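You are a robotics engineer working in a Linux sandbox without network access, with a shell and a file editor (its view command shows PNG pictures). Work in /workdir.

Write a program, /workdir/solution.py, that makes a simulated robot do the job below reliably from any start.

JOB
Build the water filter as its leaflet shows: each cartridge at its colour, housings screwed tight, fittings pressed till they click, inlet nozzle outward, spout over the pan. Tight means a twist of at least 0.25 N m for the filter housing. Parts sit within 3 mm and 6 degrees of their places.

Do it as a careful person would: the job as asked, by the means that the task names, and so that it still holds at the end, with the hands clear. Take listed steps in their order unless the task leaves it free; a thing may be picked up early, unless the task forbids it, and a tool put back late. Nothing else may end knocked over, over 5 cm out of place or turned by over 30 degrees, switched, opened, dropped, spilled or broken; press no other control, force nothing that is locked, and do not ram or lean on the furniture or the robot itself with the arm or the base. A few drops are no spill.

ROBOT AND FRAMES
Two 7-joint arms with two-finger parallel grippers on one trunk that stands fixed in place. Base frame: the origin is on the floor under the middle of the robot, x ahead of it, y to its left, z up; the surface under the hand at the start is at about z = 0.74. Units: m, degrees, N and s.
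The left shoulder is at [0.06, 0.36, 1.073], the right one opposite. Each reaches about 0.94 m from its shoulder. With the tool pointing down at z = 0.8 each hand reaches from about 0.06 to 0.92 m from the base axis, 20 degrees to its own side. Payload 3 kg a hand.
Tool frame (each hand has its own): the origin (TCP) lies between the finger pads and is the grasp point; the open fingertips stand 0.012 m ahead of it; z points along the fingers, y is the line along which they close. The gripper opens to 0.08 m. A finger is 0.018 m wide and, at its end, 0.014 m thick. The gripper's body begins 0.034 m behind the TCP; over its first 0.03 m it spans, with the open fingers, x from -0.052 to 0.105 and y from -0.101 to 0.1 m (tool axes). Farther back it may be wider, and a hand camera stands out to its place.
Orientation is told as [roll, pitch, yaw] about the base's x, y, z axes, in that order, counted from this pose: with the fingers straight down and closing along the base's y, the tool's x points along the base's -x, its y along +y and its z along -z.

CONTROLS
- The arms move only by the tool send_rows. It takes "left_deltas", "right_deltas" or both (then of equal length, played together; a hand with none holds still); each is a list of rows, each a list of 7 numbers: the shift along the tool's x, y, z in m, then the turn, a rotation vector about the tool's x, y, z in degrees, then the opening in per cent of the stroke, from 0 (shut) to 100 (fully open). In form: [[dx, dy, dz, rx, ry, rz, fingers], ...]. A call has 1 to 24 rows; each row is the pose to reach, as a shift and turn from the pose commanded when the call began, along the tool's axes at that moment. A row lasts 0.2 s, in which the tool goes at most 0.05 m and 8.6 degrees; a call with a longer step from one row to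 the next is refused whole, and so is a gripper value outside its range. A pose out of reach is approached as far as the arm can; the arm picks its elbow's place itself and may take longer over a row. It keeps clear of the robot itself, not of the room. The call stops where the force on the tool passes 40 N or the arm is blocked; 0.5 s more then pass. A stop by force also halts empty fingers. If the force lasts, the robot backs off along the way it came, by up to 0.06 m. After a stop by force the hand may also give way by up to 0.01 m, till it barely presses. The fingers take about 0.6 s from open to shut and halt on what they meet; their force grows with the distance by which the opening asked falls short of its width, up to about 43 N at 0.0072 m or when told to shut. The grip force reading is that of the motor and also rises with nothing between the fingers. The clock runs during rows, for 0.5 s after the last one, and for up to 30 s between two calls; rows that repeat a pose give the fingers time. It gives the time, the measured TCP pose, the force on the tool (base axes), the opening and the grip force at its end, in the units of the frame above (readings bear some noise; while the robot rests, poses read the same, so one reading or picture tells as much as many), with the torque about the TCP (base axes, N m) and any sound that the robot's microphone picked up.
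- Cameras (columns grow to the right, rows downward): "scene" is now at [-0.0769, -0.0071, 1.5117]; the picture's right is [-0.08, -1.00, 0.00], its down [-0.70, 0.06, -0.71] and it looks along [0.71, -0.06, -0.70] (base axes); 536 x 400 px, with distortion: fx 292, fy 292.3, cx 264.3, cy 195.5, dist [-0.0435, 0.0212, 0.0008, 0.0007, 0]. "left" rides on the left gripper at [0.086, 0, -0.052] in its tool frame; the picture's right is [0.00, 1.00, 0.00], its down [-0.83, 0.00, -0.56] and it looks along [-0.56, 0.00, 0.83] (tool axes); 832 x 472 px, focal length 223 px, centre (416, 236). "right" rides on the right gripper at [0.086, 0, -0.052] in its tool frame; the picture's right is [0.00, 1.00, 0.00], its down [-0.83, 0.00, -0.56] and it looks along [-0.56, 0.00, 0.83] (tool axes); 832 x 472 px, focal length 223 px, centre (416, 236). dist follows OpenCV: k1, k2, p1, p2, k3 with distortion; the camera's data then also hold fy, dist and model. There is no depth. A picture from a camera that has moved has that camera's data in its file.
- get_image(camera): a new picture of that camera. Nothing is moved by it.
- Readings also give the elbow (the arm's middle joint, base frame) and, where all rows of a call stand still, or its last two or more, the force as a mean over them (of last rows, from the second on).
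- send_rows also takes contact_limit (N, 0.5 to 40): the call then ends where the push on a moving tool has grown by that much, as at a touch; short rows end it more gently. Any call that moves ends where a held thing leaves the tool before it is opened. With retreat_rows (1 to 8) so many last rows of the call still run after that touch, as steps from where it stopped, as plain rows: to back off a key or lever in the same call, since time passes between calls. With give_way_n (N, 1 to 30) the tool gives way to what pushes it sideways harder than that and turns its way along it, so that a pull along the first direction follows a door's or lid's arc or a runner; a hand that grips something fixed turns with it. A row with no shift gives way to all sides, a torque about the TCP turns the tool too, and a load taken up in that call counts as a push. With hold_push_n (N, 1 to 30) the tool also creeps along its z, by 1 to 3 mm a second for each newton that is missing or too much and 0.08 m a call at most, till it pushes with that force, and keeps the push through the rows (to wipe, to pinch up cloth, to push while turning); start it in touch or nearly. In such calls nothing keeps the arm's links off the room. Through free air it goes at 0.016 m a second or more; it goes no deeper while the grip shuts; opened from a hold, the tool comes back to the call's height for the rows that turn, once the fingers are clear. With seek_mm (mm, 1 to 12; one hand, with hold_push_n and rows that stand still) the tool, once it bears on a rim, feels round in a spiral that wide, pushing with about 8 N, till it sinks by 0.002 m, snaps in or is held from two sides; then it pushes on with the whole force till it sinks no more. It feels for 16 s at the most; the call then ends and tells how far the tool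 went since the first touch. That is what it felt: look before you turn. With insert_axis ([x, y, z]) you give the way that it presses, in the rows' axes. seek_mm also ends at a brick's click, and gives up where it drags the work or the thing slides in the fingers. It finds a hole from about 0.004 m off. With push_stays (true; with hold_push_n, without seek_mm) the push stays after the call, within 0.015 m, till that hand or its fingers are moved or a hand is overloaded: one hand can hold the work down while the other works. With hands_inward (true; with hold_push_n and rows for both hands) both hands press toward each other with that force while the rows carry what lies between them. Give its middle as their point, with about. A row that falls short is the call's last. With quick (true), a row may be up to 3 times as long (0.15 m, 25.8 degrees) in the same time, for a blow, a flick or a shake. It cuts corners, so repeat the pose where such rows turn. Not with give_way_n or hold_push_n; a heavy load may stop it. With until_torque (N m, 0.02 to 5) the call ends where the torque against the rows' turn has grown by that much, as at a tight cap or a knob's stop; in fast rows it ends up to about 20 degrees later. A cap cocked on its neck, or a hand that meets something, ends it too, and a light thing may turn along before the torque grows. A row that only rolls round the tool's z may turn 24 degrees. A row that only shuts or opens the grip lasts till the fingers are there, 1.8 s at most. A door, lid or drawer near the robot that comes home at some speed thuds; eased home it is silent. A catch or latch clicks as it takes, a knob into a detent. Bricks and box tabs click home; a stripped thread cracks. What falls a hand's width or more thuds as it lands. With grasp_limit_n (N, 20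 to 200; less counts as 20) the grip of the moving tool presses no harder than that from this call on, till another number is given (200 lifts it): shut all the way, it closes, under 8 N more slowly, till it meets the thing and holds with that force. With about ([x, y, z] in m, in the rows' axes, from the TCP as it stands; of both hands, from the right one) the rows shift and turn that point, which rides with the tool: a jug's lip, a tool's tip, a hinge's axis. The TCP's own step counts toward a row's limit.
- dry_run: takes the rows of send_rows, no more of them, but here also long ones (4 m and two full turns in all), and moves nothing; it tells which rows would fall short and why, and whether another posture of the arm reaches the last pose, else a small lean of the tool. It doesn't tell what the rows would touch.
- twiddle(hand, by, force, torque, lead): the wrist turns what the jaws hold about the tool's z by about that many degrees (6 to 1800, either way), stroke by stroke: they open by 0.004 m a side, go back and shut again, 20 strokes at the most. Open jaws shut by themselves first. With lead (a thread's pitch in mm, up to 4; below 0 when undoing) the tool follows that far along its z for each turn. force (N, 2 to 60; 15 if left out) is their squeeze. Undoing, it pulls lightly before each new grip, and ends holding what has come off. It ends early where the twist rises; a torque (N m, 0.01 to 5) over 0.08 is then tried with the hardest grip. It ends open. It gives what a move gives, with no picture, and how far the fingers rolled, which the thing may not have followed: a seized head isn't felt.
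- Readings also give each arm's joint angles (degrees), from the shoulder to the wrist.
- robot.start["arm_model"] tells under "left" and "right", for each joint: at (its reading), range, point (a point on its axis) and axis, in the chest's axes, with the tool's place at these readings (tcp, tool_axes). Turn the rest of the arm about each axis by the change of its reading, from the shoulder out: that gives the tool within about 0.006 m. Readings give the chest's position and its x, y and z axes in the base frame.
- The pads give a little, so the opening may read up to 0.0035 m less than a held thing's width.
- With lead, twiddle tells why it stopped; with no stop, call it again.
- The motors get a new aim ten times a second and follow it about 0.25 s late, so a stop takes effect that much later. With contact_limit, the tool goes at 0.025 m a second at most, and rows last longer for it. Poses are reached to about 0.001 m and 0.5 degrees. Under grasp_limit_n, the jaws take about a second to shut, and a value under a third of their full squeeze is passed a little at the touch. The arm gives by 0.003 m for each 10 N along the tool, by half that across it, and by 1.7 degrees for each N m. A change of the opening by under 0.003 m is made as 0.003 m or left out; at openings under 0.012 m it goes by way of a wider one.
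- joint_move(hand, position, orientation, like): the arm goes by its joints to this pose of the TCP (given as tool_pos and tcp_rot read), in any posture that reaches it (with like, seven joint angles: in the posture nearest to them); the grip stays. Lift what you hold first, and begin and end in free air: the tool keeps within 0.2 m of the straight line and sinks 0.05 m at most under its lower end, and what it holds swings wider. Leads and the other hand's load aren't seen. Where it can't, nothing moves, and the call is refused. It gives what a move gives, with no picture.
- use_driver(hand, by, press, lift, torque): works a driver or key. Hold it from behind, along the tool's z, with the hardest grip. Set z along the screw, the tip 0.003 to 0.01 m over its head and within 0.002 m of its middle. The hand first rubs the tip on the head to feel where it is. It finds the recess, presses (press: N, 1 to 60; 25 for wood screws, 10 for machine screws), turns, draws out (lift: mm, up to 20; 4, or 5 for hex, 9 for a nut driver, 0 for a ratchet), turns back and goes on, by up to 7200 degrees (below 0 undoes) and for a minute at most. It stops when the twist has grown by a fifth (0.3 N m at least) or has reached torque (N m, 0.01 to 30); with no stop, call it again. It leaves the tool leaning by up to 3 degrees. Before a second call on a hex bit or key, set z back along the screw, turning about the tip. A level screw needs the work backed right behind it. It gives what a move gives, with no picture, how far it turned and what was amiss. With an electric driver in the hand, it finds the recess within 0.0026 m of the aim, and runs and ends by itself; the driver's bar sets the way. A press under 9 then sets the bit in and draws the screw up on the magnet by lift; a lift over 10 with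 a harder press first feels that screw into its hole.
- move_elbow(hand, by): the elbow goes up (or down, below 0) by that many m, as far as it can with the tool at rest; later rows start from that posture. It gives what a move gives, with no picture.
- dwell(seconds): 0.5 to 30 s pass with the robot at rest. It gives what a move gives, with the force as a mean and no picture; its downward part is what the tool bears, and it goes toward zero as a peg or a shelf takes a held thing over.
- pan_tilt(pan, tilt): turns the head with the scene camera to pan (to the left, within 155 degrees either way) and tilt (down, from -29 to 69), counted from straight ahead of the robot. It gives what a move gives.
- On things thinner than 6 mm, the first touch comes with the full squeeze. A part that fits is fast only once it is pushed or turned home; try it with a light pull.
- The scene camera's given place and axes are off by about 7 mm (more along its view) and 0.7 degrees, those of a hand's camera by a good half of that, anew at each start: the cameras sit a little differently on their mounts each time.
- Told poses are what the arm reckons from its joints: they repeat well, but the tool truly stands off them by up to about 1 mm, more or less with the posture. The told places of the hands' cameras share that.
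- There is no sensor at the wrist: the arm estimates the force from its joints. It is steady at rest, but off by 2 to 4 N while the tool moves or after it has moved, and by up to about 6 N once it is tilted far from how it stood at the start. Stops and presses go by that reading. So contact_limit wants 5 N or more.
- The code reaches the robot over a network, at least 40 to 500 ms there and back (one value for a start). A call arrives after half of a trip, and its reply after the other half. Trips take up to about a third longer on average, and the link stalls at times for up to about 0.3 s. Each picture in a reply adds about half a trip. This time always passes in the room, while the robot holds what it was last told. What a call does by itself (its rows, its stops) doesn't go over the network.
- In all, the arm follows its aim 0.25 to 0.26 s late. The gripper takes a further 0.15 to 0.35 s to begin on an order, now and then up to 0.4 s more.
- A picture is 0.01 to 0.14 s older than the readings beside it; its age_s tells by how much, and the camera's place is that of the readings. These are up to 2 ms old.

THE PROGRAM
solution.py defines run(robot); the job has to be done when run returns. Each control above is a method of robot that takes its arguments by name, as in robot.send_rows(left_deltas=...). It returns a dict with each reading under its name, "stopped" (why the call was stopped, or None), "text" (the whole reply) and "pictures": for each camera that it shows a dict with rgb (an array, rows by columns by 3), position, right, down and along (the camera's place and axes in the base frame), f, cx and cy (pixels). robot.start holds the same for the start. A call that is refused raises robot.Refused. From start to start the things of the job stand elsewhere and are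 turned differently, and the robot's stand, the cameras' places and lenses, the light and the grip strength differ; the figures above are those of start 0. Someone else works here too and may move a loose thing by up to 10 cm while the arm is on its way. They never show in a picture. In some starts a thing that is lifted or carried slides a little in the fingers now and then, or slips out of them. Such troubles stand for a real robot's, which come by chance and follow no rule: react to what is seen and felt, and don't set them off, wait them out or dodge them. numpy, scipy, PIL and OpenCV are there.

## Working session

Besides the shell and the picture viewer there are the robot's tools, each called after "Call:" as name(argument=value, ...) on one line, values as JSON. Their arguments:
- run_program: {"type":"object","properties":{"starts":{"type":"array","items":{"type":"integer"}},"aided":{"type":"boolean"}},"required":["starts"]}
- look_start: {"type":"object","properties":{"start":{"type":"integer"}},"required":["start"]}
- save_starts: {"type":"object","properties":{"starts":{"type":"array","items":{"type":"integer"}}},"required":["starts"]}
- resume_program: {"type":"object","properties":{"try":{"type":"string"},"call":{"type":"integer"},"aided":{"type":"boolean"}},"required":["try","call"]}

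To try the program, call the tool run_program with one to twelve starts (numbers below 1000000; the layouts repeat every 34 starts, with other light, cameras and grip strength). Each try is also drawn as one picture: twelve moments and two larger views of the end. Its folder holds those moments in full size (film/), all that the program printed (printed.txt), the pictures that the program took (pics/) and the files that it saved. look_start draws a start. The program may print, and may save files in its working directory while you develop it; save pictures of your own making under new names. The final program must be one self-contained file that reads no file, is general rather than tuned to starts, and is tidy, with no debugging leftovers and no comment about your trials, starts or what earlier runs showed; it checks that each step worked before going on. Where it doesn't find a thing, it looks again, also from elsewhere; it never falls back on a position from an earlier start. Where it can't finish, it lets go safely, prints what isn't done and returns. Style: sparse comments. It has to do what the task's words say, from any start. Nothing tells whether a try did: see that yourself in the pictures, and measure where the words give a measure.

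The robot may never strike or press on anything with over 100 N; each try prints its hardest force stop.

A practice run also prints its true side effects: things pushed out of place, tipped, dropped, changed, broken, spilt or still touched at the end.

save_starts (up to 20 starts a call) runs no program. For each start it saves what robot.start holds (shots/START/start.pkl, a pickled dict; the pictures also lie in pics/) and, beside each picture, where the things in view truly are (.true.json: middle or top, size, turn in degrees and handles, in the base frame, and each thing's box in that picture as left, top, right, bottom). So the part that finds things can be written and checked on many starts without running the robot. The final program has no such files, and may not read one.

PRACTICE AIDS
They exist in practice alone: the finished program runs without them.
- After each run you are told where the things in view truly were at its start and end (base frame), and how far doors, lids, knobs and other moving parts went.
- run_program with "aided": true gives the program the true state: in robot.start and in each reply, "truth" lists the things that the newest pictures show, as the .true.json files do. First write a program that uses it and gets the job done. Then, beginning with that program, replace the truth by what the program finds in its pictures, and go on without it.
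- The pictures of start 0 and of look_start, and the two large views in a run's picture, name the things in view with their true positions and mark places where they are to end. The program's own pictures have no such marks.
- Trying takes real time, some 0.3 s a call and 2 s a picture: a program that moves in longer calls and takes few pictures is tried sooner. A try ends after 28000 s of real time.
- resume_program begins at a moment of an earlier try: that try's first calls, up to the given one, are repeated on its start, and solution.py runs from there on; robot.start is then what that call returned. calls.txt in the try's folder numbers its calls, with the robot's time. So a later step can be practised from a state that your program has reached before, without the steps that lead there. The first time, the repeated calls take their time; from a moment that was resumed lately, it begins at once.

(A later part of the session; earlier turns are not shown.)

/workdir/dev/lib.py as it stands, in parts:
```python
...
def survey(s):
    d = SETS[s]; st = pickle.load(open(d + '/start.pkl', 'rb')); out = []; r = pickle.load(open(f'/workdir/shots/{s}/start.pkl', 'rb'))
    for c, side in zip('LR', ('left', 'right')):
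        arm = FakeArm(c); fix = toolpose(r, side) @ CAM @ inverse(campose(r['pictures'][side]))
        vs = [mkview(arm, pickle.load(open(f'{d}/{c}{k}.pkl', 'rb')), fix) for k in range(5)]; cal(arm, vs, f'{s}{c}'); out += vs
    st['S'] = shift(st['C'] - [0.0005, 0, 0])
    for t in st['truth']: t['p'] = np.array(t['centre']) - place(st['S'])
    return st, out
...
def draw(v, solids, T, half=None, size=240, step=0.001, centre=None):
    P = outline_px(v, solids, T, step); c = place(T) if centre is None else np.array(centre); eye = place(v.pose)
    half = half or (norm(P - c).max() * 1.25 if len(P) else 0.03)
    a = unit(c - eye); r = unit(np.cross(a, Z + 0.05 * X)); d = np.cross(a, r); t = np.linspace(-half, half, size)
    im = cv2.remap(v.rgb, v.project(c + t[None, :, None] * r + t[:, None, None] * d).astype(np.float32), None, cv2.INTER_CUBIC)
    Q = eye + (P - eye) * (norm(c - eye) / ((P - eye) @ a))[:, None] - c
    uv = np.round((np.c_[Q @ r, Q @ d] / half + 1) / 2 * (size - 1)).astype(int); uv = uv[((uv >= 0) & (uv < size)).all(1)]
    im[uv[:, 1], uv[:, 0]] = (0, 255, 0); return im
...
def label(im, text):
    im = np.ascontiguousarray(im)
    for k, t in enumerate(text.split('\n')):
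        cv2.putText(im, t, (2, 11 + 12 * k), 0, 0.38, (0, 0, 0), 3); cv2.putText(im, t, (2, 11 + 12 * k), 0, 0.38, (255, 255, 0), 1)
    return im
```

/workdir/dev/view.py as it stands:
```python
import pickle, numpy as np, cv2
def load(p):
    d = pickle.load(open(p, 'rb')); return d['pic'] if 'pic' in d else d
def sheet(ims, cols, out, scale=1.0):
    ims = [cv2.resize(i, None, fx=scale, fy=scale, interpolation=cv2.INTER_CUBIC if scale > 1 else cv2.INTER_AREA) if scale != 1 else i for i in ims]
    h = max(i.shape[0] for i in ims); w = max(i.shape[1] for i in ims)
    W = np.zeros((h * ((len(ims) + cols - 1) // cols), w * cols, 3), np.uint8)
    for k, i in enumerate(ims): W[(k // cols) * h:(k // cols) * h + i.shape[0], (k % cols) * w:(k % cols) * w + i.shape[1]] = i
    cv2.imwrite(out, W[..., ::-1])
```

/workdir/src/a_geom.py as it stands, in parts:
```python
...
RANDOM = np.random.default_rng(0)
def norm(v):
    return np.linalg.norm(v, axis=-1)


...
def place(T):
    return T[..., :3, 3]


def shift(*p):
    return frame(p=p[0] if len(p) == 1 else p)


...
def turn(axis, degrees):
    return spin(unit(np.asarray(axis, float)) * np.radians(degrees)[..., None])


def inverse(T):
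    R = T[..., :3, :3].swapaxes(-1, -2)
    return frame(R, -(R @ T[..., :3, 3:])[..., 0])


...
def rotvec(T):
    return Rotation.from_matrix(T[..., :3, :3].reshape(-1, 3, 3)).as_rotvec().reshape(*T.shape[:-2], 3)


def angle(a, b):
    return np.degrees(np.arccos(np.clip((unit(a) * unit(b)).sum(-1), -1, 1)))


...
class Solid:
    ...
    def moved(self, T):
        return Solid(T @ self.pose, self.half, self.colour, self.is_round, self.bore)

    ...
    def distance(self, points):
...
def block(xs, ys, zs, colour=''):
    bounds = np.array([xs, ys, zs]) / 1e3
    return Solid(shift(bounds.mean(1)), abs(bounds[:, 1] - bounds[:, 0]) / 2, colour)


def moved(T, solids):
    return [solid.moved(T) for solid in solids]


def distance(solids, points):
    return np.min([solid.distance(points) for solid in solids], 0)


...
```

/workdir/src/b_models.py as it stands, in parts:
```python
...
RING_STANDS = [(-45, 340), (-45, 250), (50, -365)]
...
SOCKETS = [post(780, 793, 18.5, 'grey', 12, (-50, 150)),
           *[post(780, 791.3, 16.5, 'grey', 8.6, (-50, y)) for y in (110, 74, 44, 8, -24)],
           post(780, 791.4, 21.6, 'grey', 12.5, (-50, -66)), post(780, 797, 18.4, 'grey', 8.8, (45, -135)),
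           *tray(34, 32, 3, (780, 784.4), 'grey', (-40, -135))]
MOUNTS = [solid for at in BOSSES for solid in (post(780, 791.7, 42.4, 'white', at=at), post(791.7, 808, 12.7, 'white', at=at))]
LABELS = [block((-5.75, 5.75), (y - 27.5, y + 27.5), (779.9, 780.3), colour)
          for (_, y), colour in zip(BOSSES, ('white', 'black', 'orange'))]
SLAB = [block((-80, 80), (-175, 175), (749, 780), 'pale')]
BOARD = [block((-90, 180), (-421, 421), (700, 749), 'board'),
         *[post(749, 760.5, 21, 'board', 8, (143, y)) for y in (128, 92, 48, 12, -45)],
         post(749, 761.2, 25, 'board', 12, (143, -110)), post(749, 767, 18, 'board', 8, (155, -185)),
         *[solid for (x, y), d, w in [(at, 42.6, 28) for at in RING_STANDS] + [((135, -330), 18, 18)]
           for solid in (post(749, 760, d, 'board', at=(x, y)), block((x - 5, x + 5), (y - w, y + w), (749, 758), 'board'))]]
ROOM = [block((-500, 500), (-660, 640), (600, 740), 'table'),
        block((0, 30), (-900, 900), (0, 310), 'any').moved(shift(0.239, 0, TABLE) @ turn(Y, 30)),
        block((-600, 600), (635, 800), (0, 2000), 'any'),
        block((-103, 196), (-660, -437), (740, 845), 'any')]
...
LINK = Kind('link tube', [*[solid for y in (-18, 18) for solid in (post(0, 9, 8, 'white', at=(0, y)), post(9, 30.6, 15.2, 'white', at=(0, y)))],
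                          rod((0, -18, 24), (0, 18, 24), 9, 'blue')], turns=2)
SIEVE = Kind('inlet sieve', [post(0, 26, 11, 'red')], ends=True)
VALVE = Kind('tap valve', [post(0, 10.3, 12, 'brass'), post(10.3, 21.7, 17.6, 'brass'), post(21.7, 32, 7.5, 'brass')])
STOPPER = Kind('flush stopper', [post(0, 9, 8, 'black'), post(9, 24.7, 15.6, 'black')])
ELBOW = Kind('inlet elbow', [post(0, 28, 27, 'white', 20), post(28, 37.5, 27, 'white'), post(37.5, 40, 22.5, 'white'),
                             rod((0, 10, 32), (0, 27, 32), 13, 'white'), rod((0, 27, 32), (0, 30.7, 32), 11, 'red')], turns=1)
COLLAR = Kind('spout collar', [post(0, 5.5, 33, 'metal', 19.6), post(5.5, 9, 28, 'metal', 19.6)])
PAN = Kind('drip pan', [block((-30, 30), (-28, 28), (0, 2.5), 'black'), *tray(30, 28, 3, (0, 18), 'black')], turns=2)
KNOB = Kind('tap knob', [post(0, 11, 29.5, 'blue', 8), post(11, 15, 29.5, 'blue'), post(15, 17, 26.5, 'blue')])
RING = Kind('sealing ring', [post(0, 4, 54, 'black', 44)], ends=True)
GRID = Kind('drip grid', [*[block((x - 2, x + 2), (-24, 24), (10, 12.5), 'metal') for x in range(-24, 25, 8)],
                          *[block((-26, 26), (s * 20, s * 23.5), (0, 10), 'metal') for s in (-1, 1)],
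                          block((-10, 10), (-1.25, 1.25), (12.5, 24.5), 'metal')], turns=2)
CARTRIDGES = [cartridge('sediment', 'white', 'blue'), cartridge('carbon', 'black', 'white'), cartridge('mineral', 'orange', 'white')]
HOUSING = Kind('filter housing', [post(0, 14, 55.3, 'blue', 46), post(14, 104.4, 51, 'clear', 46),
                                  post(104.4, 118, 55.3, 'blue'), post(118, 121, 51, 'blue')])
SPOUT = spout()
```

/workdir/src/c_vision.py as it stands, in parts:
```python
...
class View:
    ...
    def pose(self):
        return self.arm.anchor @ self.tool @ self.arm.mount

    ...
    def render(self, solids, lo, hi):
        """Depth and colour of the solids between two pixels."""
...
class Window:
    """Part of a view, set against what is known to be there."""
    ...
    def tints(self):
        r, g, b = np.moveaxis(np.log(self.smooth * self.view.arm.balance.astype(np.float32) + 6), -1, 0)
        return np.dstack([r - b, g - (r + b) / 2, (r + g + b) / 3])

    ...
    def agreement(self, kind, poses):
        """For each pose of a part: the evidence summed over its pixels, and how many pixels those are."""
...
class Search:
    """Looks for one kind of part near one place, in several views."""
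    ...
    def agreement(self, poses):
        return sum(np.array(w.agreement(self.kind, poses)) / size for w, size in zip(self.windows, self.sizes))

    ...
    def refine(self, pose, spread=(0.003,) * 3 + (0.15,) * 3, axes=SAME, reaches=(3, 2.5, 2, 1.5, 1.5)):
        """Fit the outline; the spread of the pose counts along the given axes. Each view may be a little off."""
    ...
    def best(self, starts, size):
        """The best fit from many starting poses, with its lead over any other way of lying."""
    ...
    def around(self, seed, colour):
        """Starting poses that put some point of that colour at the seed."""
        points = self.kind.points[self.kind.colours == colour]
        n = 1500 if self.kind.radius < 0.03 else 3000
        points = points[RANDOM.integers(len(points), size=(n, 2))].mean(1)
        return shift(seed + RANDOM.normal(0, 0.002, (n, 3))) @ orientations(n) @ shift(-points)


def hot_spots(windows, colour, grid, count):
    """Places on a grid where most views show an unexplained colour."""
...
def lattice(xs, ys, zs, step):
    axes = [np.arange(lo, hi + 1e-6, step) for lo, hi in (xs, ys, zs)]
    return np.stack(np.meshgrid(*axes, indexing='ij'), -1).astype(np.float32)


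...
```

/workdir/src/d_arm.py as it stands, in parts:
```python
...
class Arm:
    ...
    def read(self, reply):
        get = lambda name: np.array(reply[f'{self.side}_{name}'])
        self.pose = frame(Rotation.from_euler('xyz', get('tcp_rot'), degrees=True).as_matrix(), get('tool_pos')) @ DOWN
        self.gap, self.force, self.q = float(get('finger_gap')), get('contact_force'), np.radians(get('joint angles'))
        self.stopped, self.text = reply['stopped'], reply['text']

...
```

View /tmp/a.png

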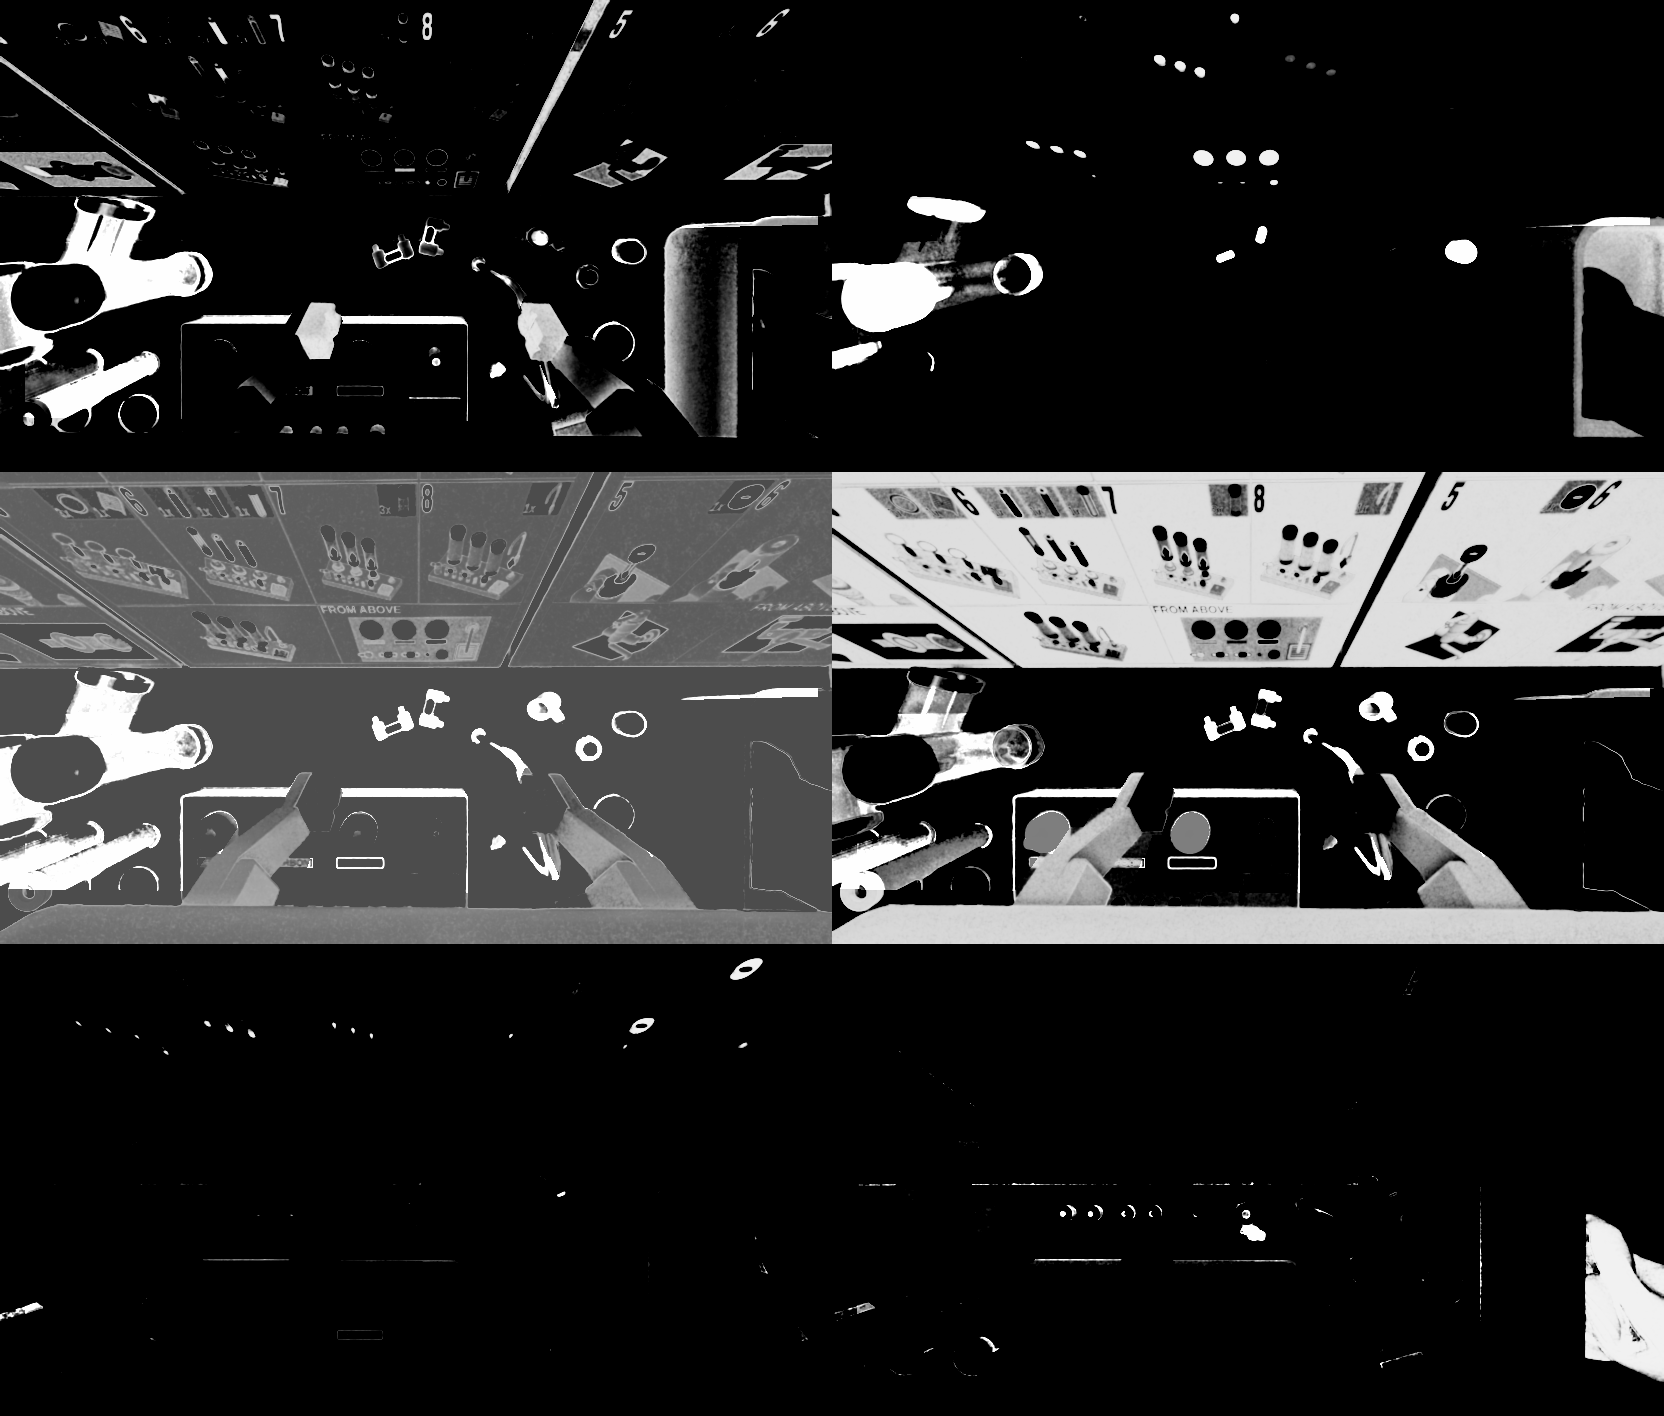

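```bash
cd /workdir && python - <<'E'
p='src/b_models.py'; s=open(p).read()
s=s.replace("SLAB = [block((-80, 80), (-175, 175), (749, 780), 'pale')]","SLAB = [block((-81, 81), (-176, 176), (749, 779), 'any'), block((-79, 79), (-174, 174), (770, 780), 'pale')]")
open(p,'w').write(s)
E
cat > dev/inv.py <<'E'
import sys; sys.path.insert(0,'/workdir/dev')
from lib import *
FIXED=ROOM+BOARD+SLAB+SOCKETS+MOUNTS+LABELS
ORDER=[(CARTRIDGES[2],'orange',1),(HOUSING,'blue',3),(CARTRIDGES[1],'black',1),(CARTRIDGES[0],'white',1),(PAN,'black',1),(KNOB,'blue',1),(LINK,'blue',2),(ELBOW,'white',1),(SPOUT,'metal',1),(COLLAR,'metal',1),(GRID,'metal',1),(RING,'black',3),(SIEVE,'red',1),(VALVE,'brass',1),(STOPPER,'black',1)]
HOME={SPOUT:[shift(0.155,-0.185,0.758+SPOUT.middle)@turn(Z,15)],COLLAR:[shift(0.135,-0.33,0.7625)],RING:[shift(x/1e3,y/1e3,0.76) for x,y in RING_STANDS]}
ims=[]
for s in map(int,sys.argv[1:]):
  st,V=survey(s); known=list(FIXED); T0=time.time()
  for kind,col,n in ORDER:
    t=time.time(); got=0; tried=[]
    top=0.775+min(kind.radius*1.5,0.1)
    grid=lattice((-0.26,0.26),(-0.46,0.5),(0.744,top),0.004)
    todo=[(place(T),T) for T in HOME.get(kind,[])]+[(p,None) for p in hot_spots([Window(v,known) for v in V],col,grid,8+2*n)]
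    for p,T in todo:
        if got==n: break
        if distance(known[len(FIXED):]+ROOM[1:],p)<0.002: continue
        S=Search(kind,V,known,p,kind.radius)
        starts=S.around(p,col) if T is None else shift(RANDOM.normal(0,0.002,(100,3)))@T
        f=S.best(starts,min(0.006,kind.radius/4))
        if f is None: continue
        ok=f.fill>0.35 and f.edges>0.4
        tr=[u for u in st['truth'] if u['name']==kind.name]; err=min([norm(u['p']-place(f.pose))*1e3 for u in tr]+[999])
        txt=f'{s} {kind.name:19s} {"OK" if ok else "--"} fill {f.fill:.2f} edge {f.edges:.2f} seen {f.seen:.1f} lead {f.lead:.2f} tilt {angle(f.pose[:3,2],Z):.0f} err {err:.1f} {(place(f.pose)*1e3).round()} {time.time()-t:.1f}s'
        print(txt,flush=True)
        if ok:
            w=max(S.windows,key=lambda w:w.agreement(kind,f.pose[None])[1][0])
            ims.append(label(draw(w.view,kind.solids,f.pose,size=170,step=kind.radius/18),f'{s} {f.fill:.2f} {f.edges:.2f} {f.lead:.2f}'))
            known+=moved(f.pose,kind.solids); got+=1
    if got<n: print(s,'MISSING',kind.name)
  print(s,'total',time.time()-T0)
sheet(ims,10,f'/tmp/inv{sys.argv[1]}.png')
E
export OMP_NUM_THREADS=1 OPENBLAS_NUM_THREADS=1; python dev/inv.py 0
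```

```text
0 mineral cartridge   OK fill 0.54 edge 0.55 seen 6.2 lead 1.00 tilt 2 err 1.7 [  7. 399. 798.] 1.9s
0 filter housing      OK fill 0.78 edge 0.49 seen 7.2 lead 0.16 tilt 88 err 1.2 [172. 276. 776.] 2.2s
0 filter housing      -- fill 0.03 edge 0.17 seen 8.2 lead 0.01 tilt 24 err 593.9 [ 164. -404.  816.] 3.1s
0 filter housing      OK fill 0.63 edge 0.53 seen 5.7 lead 0.28 tilt 0 err 1.4 [137. 189. 810.] 4.1s
0 filter housing      -- fill 0.22 edge 0.21 seen 6.5 lead 0.04 tilt 85 err 10.7 [ 88. 409. 783.] 5.0s
0 filter housing      -- fill 0.17 edge 0.25 seen 9.7 lead 0.11 tilt 83 err 7.8 [ 89. 403. 784.] 5.8s
0 filter housing      -- fill -0.28 edge 0.16 seen 2.8 lead 0.16 tilt 28 err 123.4 [ 38. 369. 883.] 6.7s
0 filter housing      -- fill -0.33 edge 0.14 seen 4.8 lead 0.01 tilt 116 err 123.1 [ 67. 294. 836.] 7.7s
0 filter housing      -- fill -0.00 edge 0.20 seen 7.8 lead 0.18 tilt 87 err 12.8 [ 91. 414. 775.] 8.5s
0 filter housing      -- fill -0.50 edge 0.25 seen 10.0 lead 0.07 tilt 107 err 278.1 [214. -78. 790.] 9.9s
0 filter housing      -- fill -0.47 edge 0.19 seen 11.5 lead 0.01 tilt 125 err 306.9 [ 219. -106.  790.] 11.0s
0 filter housing      -- fill 0.25 edge 0.16 seen 6.1 lead 0.14 tilt 21 err 632.4 [ 158. -436.  902.] 11.5s
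0 MISSING filter housing
0 carbon cartridge    -- fill 0.35 edge 0.13 seen 6.0 lead 0.01 tilt 81 err 576.6 [ -74. -319.  763.] 1.6s
0 carbon cartridge    -- fill 0.54 edge 0.20 seen 9.5 lead 1.00 tilt 103 err 171.1 [ 96. 399. 780.] 2.4s
0 carbon cartridge    -- fill 0.51 edge 0.18 seen 9.1 lead 1.00 tilt 104 err 172.2 [ 95. 401. 780.] 3.1s
0 carbon cartridge    -- fill 0.36 edge 0.10 seen 6.5 lead 1.00 tilt 89 err 575.0 [ -72. -318.  765.] 3.6s
0 carbon cartridge    OK fill 0.84 edge 0.65 seen 10.1 lead 1.00 tilt 1 err 1.6 [ 16. 249. 798.] 4.4s
0 sediment cartridge  -- fill -0.11 edge 0.25 seen 10.6 lead 1.00 tilt 91 err 453.9 [ 167. -100.  766.] 2.0s
0 sediment cartridge  -- fill -0.09 edge 0.29 seen 9.7 lead 1.00 tilt 89 err 452.1 [164. -98. 763.] 3.0s
0 sediment cartridge  OK fill 0.76 edge 0.56 seen 7.8 lead 1.00 tilt 0 err 1.5 [ 17. 327. 797.] 3.9s
0 drip pan            OK fill 0.74 edge 0.68 seen 5.0 lead 0.16 tilt 177 err 0.8 [ -74. -323.  758.] 2.4s
0 tap knob            OK fill 0.78 edge 0.64 seen 10.3 lead 0.08 tilt 178 err 999.0 [ 166. -386.  758.] 1.4s
0 link tube           -- fill 0.30 edge 0.12 seen 8.4 lead 0.00 tilt 67 err 492.7 [112. 409. 776.] 2.0s
0 link tube           -- fill 0.31 edge 0.15 seen 10.3 lead 0.01 tilt 91 err 494.7 [117. 412. 775.] 3.1s
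0 link tube           -- fill 0.32 edge 0.17 seen 4.2 lead 0.02 tilt 38 err 482.4 [ 45. 386. 776.] 4.1s
0 link tube           -- fill 0.60 edge 0.22 seen 2.2 lead 0.03 tilt 4 err 526.9 [ 24. 427. 765.] 5.0s
0 link tube           -- fill 0.63 edge 0.22 seen 2.2 lead 0.05 tilt 104 err 537.4 [ 21. 437. 758.] 5.5s
0 link tube           OK fill 0.78 edge 0.58 seen 10.9 lead 0.64 tilt 92 err 1.9 [168. -81. 757.] 6.8s
0 link tube           OK fill 0.77 edge 0.58 seen 11.7 lead 0.56 tilt 89 err 1.4 [ 186. -138.  753.] 8.1s
0 inlet elbow         OK fill 0.70 edge 0.70 seen 7.8 lead 0.49 tilt 131 err 7.5 [ 190. -277.  762.] 2.6s
0 spout               -- fill 0.09 edge 0.48 seen 6.4 lead 0.31 tilt 1 err 999.0 [ 153. -186.  834.] 3.8s
0 spout               -- fill 0.50 edge 0.11 seen 10.2 lead 0.14 tilt 91 err 999.0 [ 81. 342. 826.] 6.3s
0 spout               -- fill 0.07 edge 0.18 seen 5.5 lead 0.02 tilt 90 err 999.0 [-197. -167.  749.] 8.5s
0 spout               -- fill 0.42 edge 0.26 seen 3.8 lead 0.05 tilt 89 err 999.0 [-109. -128.  749.] 10.4s
0 spout               -- fill -0.17 edge 0.15 seen 7.0 lead 0.00 tilt 17 err 999.0 [  19. -199.  820.] 13.3s
0 spout               -- fill 0.69 edge 0.11 seen 6.2 lead 0.14 tilt 84 err 999.0 [ 77. 443. 754.] 15.3s
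0 spout               -- fill -0.04 edge 0.24 seen 7.9 lead 0.04 tilt 86 err 999.0 [ -3.  83. 791.] 18.3s
0 spout               -- fill -0.02 edge 0.24 seen 8.0 lead 0.26 tilt 92 err 999.0 [ 172. -288.  765.] 21.1s
0 spout               -- fill 0.56 edge 0.11 seen 6.0 lead 0.42 tilt 96 err 999.0 [ 39. 364. 764.] 23.4s
0 spout               -- fill 0.51 edge 0.04 seen 1.2 lead 0.08 tilt 9 err 999.0 [-321.  281.  815.] 23.9s
0 spout               -- fill 0.40 edge 0.11 seen 1.2 lead 0.26 tilt 5 err 999.0 [-296.  240.  815.] 24.5s
0 MISSING spout
0 spout collar        OK fill 0.57 edge 0.58 seen 10.7 lead 0.01 tilt 171 err 2.8 [ 135. -330.  765.] 1.6s
0 drip grid           -- fill 0.97 edge 0.10 seen 8.9 lead 0.06 tilt 78 err 597.3 [109. 399. 780.] 4.0s
0 drip grid           OK fill 0.71 edge 0.76 seen 7.0 lead 0.21 tilt 1 err 1.0 [-148. -141.  753.] 6.6s
0 sealing ring        -- fill 0.03 edge 0.56 seen 5.2 lead 1.00 tilt 2 err 0.9 [-45. 339. 760.] 1.3s
0 sealing ring        -- fill 0.08 edge 0.53 seen 6.8 lead 1.00 tilt 2 err 0.9 [-45. 249. 760.] 1.6s
0 sealing ring        -- fill -0.27 edge 0.48 seen 5.4 lead 1.00 tilt 6 err 1.5 [  50. -364.  759.] 1.8s
0 sealing ring        -- fill 0.81 edge 0.09 seen 8.8 lead 1.00 tilt 91 err 169.9 [113. 402. 779.] 2.3s
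0 sealing ring        -- fill 0.80 edge 0.09 seen 9.3 lead 1.00 tilt 90 err 169.7 [112. 402. 779.] 2.7s
0 sealing ring        -- fill 0.82 edge 0.09 seen 8.4 lead 1.00 tilt 90 err 169.1 [112. 402. 778.] 3.2s
0 sealing ring        -- fill 0.79 edge 0.10 seen 10.8 lead 1.00 tilt 85 err 169.9 [112. 403. 779.] 3.7s
0 sealing ring        -- fill 0.80 edge 0.10 seen 11.5 lead 1.00 tilt 91 err 169.4 [112. 401. 779.] 4.1s
0 sealing ring        -- fill 0.00 edge 0.00 seen 0.0 lead 1.00 tilt 0 err 195.9 [  -1. -177.  744.] 4.6s
0 sealing ring        -- fill 0.74 edge 0.09 seen 5.1 lead 0.08 tilt 85 err 128.7 [ 70. 396. 778.] 5.0s
0 sealing ring        -- fill 0.55 edge 0.13 seen 5.3 lead 0.13 tilt 20 err 110.7 [ 50. 396. 772.] 5.3s
0 sealing ring        -- fill 0.75 edge 0.08 seen 4.7 lead 0.22 tilt 87 err 125.7 [ 69. 390. 779.] 5.8s
0 sealing ring        -- fill -0.70 edge 0.41 seen 0.1 lead 0.35 tilt 14 err 99.0 [-55. 152. 768.] 6.1s
0 MISSING sealing ring
0 inlet sieve         OK fill 0.68 edge 0.68 seen 6.5 lead 1.00 tilt 1 err 1.8 [  -1. -345.  764.] 1.4s
0 tap valve           OK fill 0.73 edge 0.56 seen 9.7 lead 0.12 tilt 89 err 999.0 [ 117. -119.  759.] 1.8s
0 flush stopper       -- fill 0.94 edge 0.06 seen 9.1 lead 0.01 tilt 101 err 999.0 [102. 405. 794.] 1.6s
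0 flush stopper       -- fill 0.92 edge 0.06 seen 9.9 lead 0.01 tilt 104 err 999.0 [110. 404. 797.] 2.3s
0 flush stopper       -- fill 0.86 edge 0.07 seen 6.7 lead 0.02 tilt 44 err 999.0 [ 91. 396. 762.] 2.9s
0 flush stopper       -- fill 0.75 edge 0.12 seen 8.0 lead 0.04 tilt 18 err 999.0 [125. 409. 764.] 3.6s
0 flush stopper       -- fill 0.82 edge 0.08 seen 8.0 lead 0.01 tilt 105 err 999.0 [121. 413. 761.] 4.2s
0 flush stopper       -- fill 0.28 edge 0.62 seen 8.7 lead 0.23 tilt 91 err 999.0 [  12. -217.  757.] 5.0s
0 flush stopper       -- fill 0.69 edge 0.12 seen 5.0 lead 0.05 tilt 57 err 999.0 [ 55. 391. 760.] 5.4s
0 flush stopper       -- fill 0.65 edge 0.16 seen 3.9 lead 0.13 tilt 63 err 999.0 [ 51. 408. 757.] 5.8s
0 flush stopper       -- fill 0.25 edge 0.19 seen 2.0 lead 0.10 tilt 113 err 999.0 [ 28. 381. 789.] 6.0s
0 MISSING flush stopper
0 total 84.15514898300171
```

View /tmp/inv0.png

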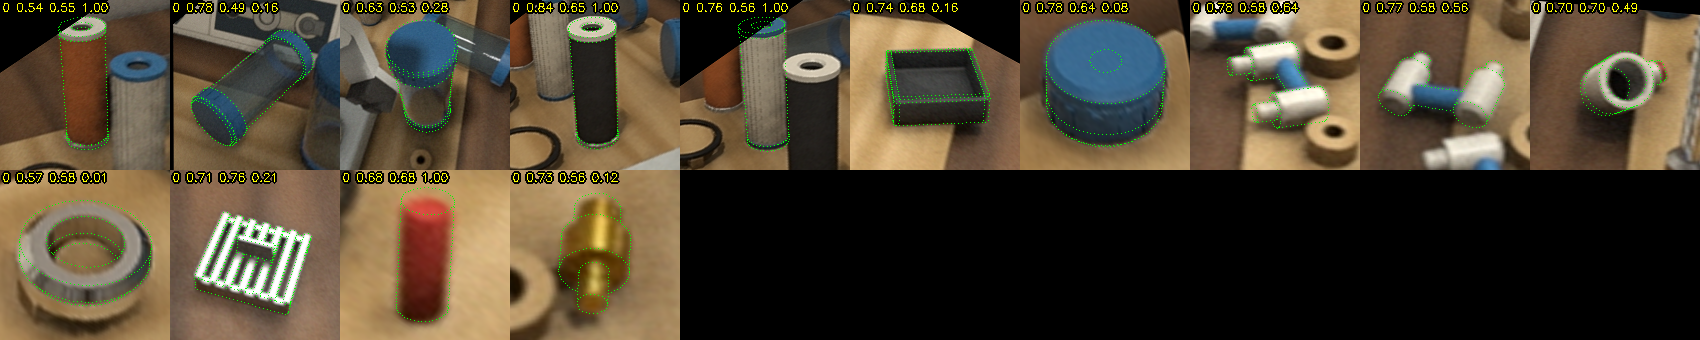

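```bash
cd /workdir && cat > /tmp/t.py <<'E'
import sys; sys.path.insert(0,'/workdir/dev')
from lib import *
FIXED=ROOM+BOARD+SLAB+SOCKETS+MOUNTS+LABELS
HOME={SPOUT:[shift(0.155,-0.185,0.758+SPOUT.middle)@turn(Z,15)],COLLAR:[shift(0.135,-0.33,0.7625)],RING:[shift(x/1e3,y/1e3,0.76) for x,y in RING_STANDS]}
ims=[]
for kind,Ts in HOME.items():
  al=[]
  for s in (0,2,4,8,14):
    st,V=survey(s)
    for T in Ts:
        S=Search(kind,V,FIXED,place(T),0.01); f=S.refine(T)
        for w in S.windows:
            d,c=w.view.render(moved(f.pose,kind.seen),w.lo,w.hi); m=(d<w.free)&(d<5)
            al.append(w.tints()[m])
        print(kind.name,s,(place(f.pose)-place(T))*1e3,np.degrees(rotvec(f.pose@inverse(T))).round(1),'%.2f %.2f'%(f.fill,f.edges))
    w=max(S.windows,key=lambda w:w.agreement(kind,f.pose[None])[1][0]); ims.append(draw(w.view,kind.solids,f.pose,size=300,step=kind.radius/10))
  al=np.vstack(al); print(kind.name,np.percentile(al,[10,25,50,75,90],axis=0).T)
sheet(ims,5,'/tmp/a.png')
E
python /tmp/t.py
```

```text
spout 0 [-1.215 -0.605  0.754] [ 0.5  0.2 -0.2] 0.18 0.46
spout 2 [-0.81   0.137  1.073] [-0.2 -0.3  0.5] 0.12 0.41
spout 4 [-0.546 -0.801  0.33 ] [ 0.4  0.5 -0.6] 0.15 0.47
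spout 8 [-0.606 -0.687  0.361] [ 0.2  0.7 -0.2] 0.05 0.46
spout 14 [-1.271 -0.773  0.46 ] [ 0.7  0.2 -0.6] 0.08 0.46
spout [[ 0.093  0.125  0.195  0.456  0.593]
 [-0.012 -0.004  0.005  0.03   0.063]
 [ 4.376  4.591  4.775  4.933  5.077]]
spout collar 0 [-0.032 -0.168  0.864] [-0.2  0.4 -0. ] 0.51 0.70
spout collar 2 [0.656 0.072 1.222] [ 0.2  0.3 -0. ] 0.52 0.59
spout collar 4 [-0.168 -0.034  0.907] [-0.3  0.3 -0. ] 0.53 0.71
spout collar 8 [-0.071  0.15   0.899] [ 0.3 -0.1 -0. ] 0.50 0.72
spout collar 14 [0.107 0.042 0.772] [ 0.1  0.2 -0. ] 0.49 0.70
spout collar [[ 0.085  0.129  0.218  0.431  0.558]
 [-0.011 -0.002  0.008  0.036  0.062]
 [ 4.331  4.544  4.772  4.948  5.107]]
sealing ring 0 [ 0.065 -0.064 -0.108] [ 1.9  0.2 -0. ] 0.11 0.48
sealing ring 0 [-0.025 -0.662  0.306] [ 1.7  0.3 -0. ] 0.11 0.52
sealing ring 0 [-0.119  0.064  0.019] [-1.4 -0.3 -0. ] -0.26 0.54
sealing ring 2 [-0.07  -0.612 -0.033] [ 1.4 -1.  -0. ] -0.04 0.51
sealing ring 2 [ 0.22  -0.612  0.084] [ 0.8 -0.5 -0. ] 0.06 0.54
sealing ring 2 [ 0.613 -0.024  0.286] [-1.7 -0.4 -0. ] -0.61 0.57
sealing ring 4 [-0.333 -0.44  -0.297] [ 1.5  0.  -0. ] 0.00 0.59
sealing ring 4 [-0.111 -0.59   0.114] [ 1.4  0.4 -0. ] 0.23 0.55
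sealing ring 4 [-0.177  0.214  0.371] [-1.5 -0.8 -0. ] -0.07 0.55
sealing ring 8 [-0.126 -0.061  0.267] [ 1.5 -0.2 -0. ] 0.13 0.50
sealing ring 8 [ 0.276 -0.429  0.548] [ 1.3  0.1 -0. ] 0.34 0.52
sealing ring 8 [-0.261  0.101  0.036] [-1.3  0.  -0. ] 0.07 0.57
sealing ring 14 [-0.275 -0.648  0.518] [ 1.5 -0.1 -0. ] -0.05 0.54
sealing ring 14 [-0.079 -0.648  0.721] [ 0.9 -0.1 -0. ] 0.12 0.53
sealing ring 14 [ 0.061  0.247 -0.004] [-1.3 -0.2 -0. ] -0.38 0.58
sealing ring [[ 0.171  0.273  0.429  0.523  0.605]
 [-0.014  0.002  0.026  0.047  0.063]
 [ 3.335  3.538  3.774  4.094  4.52 ]]
```

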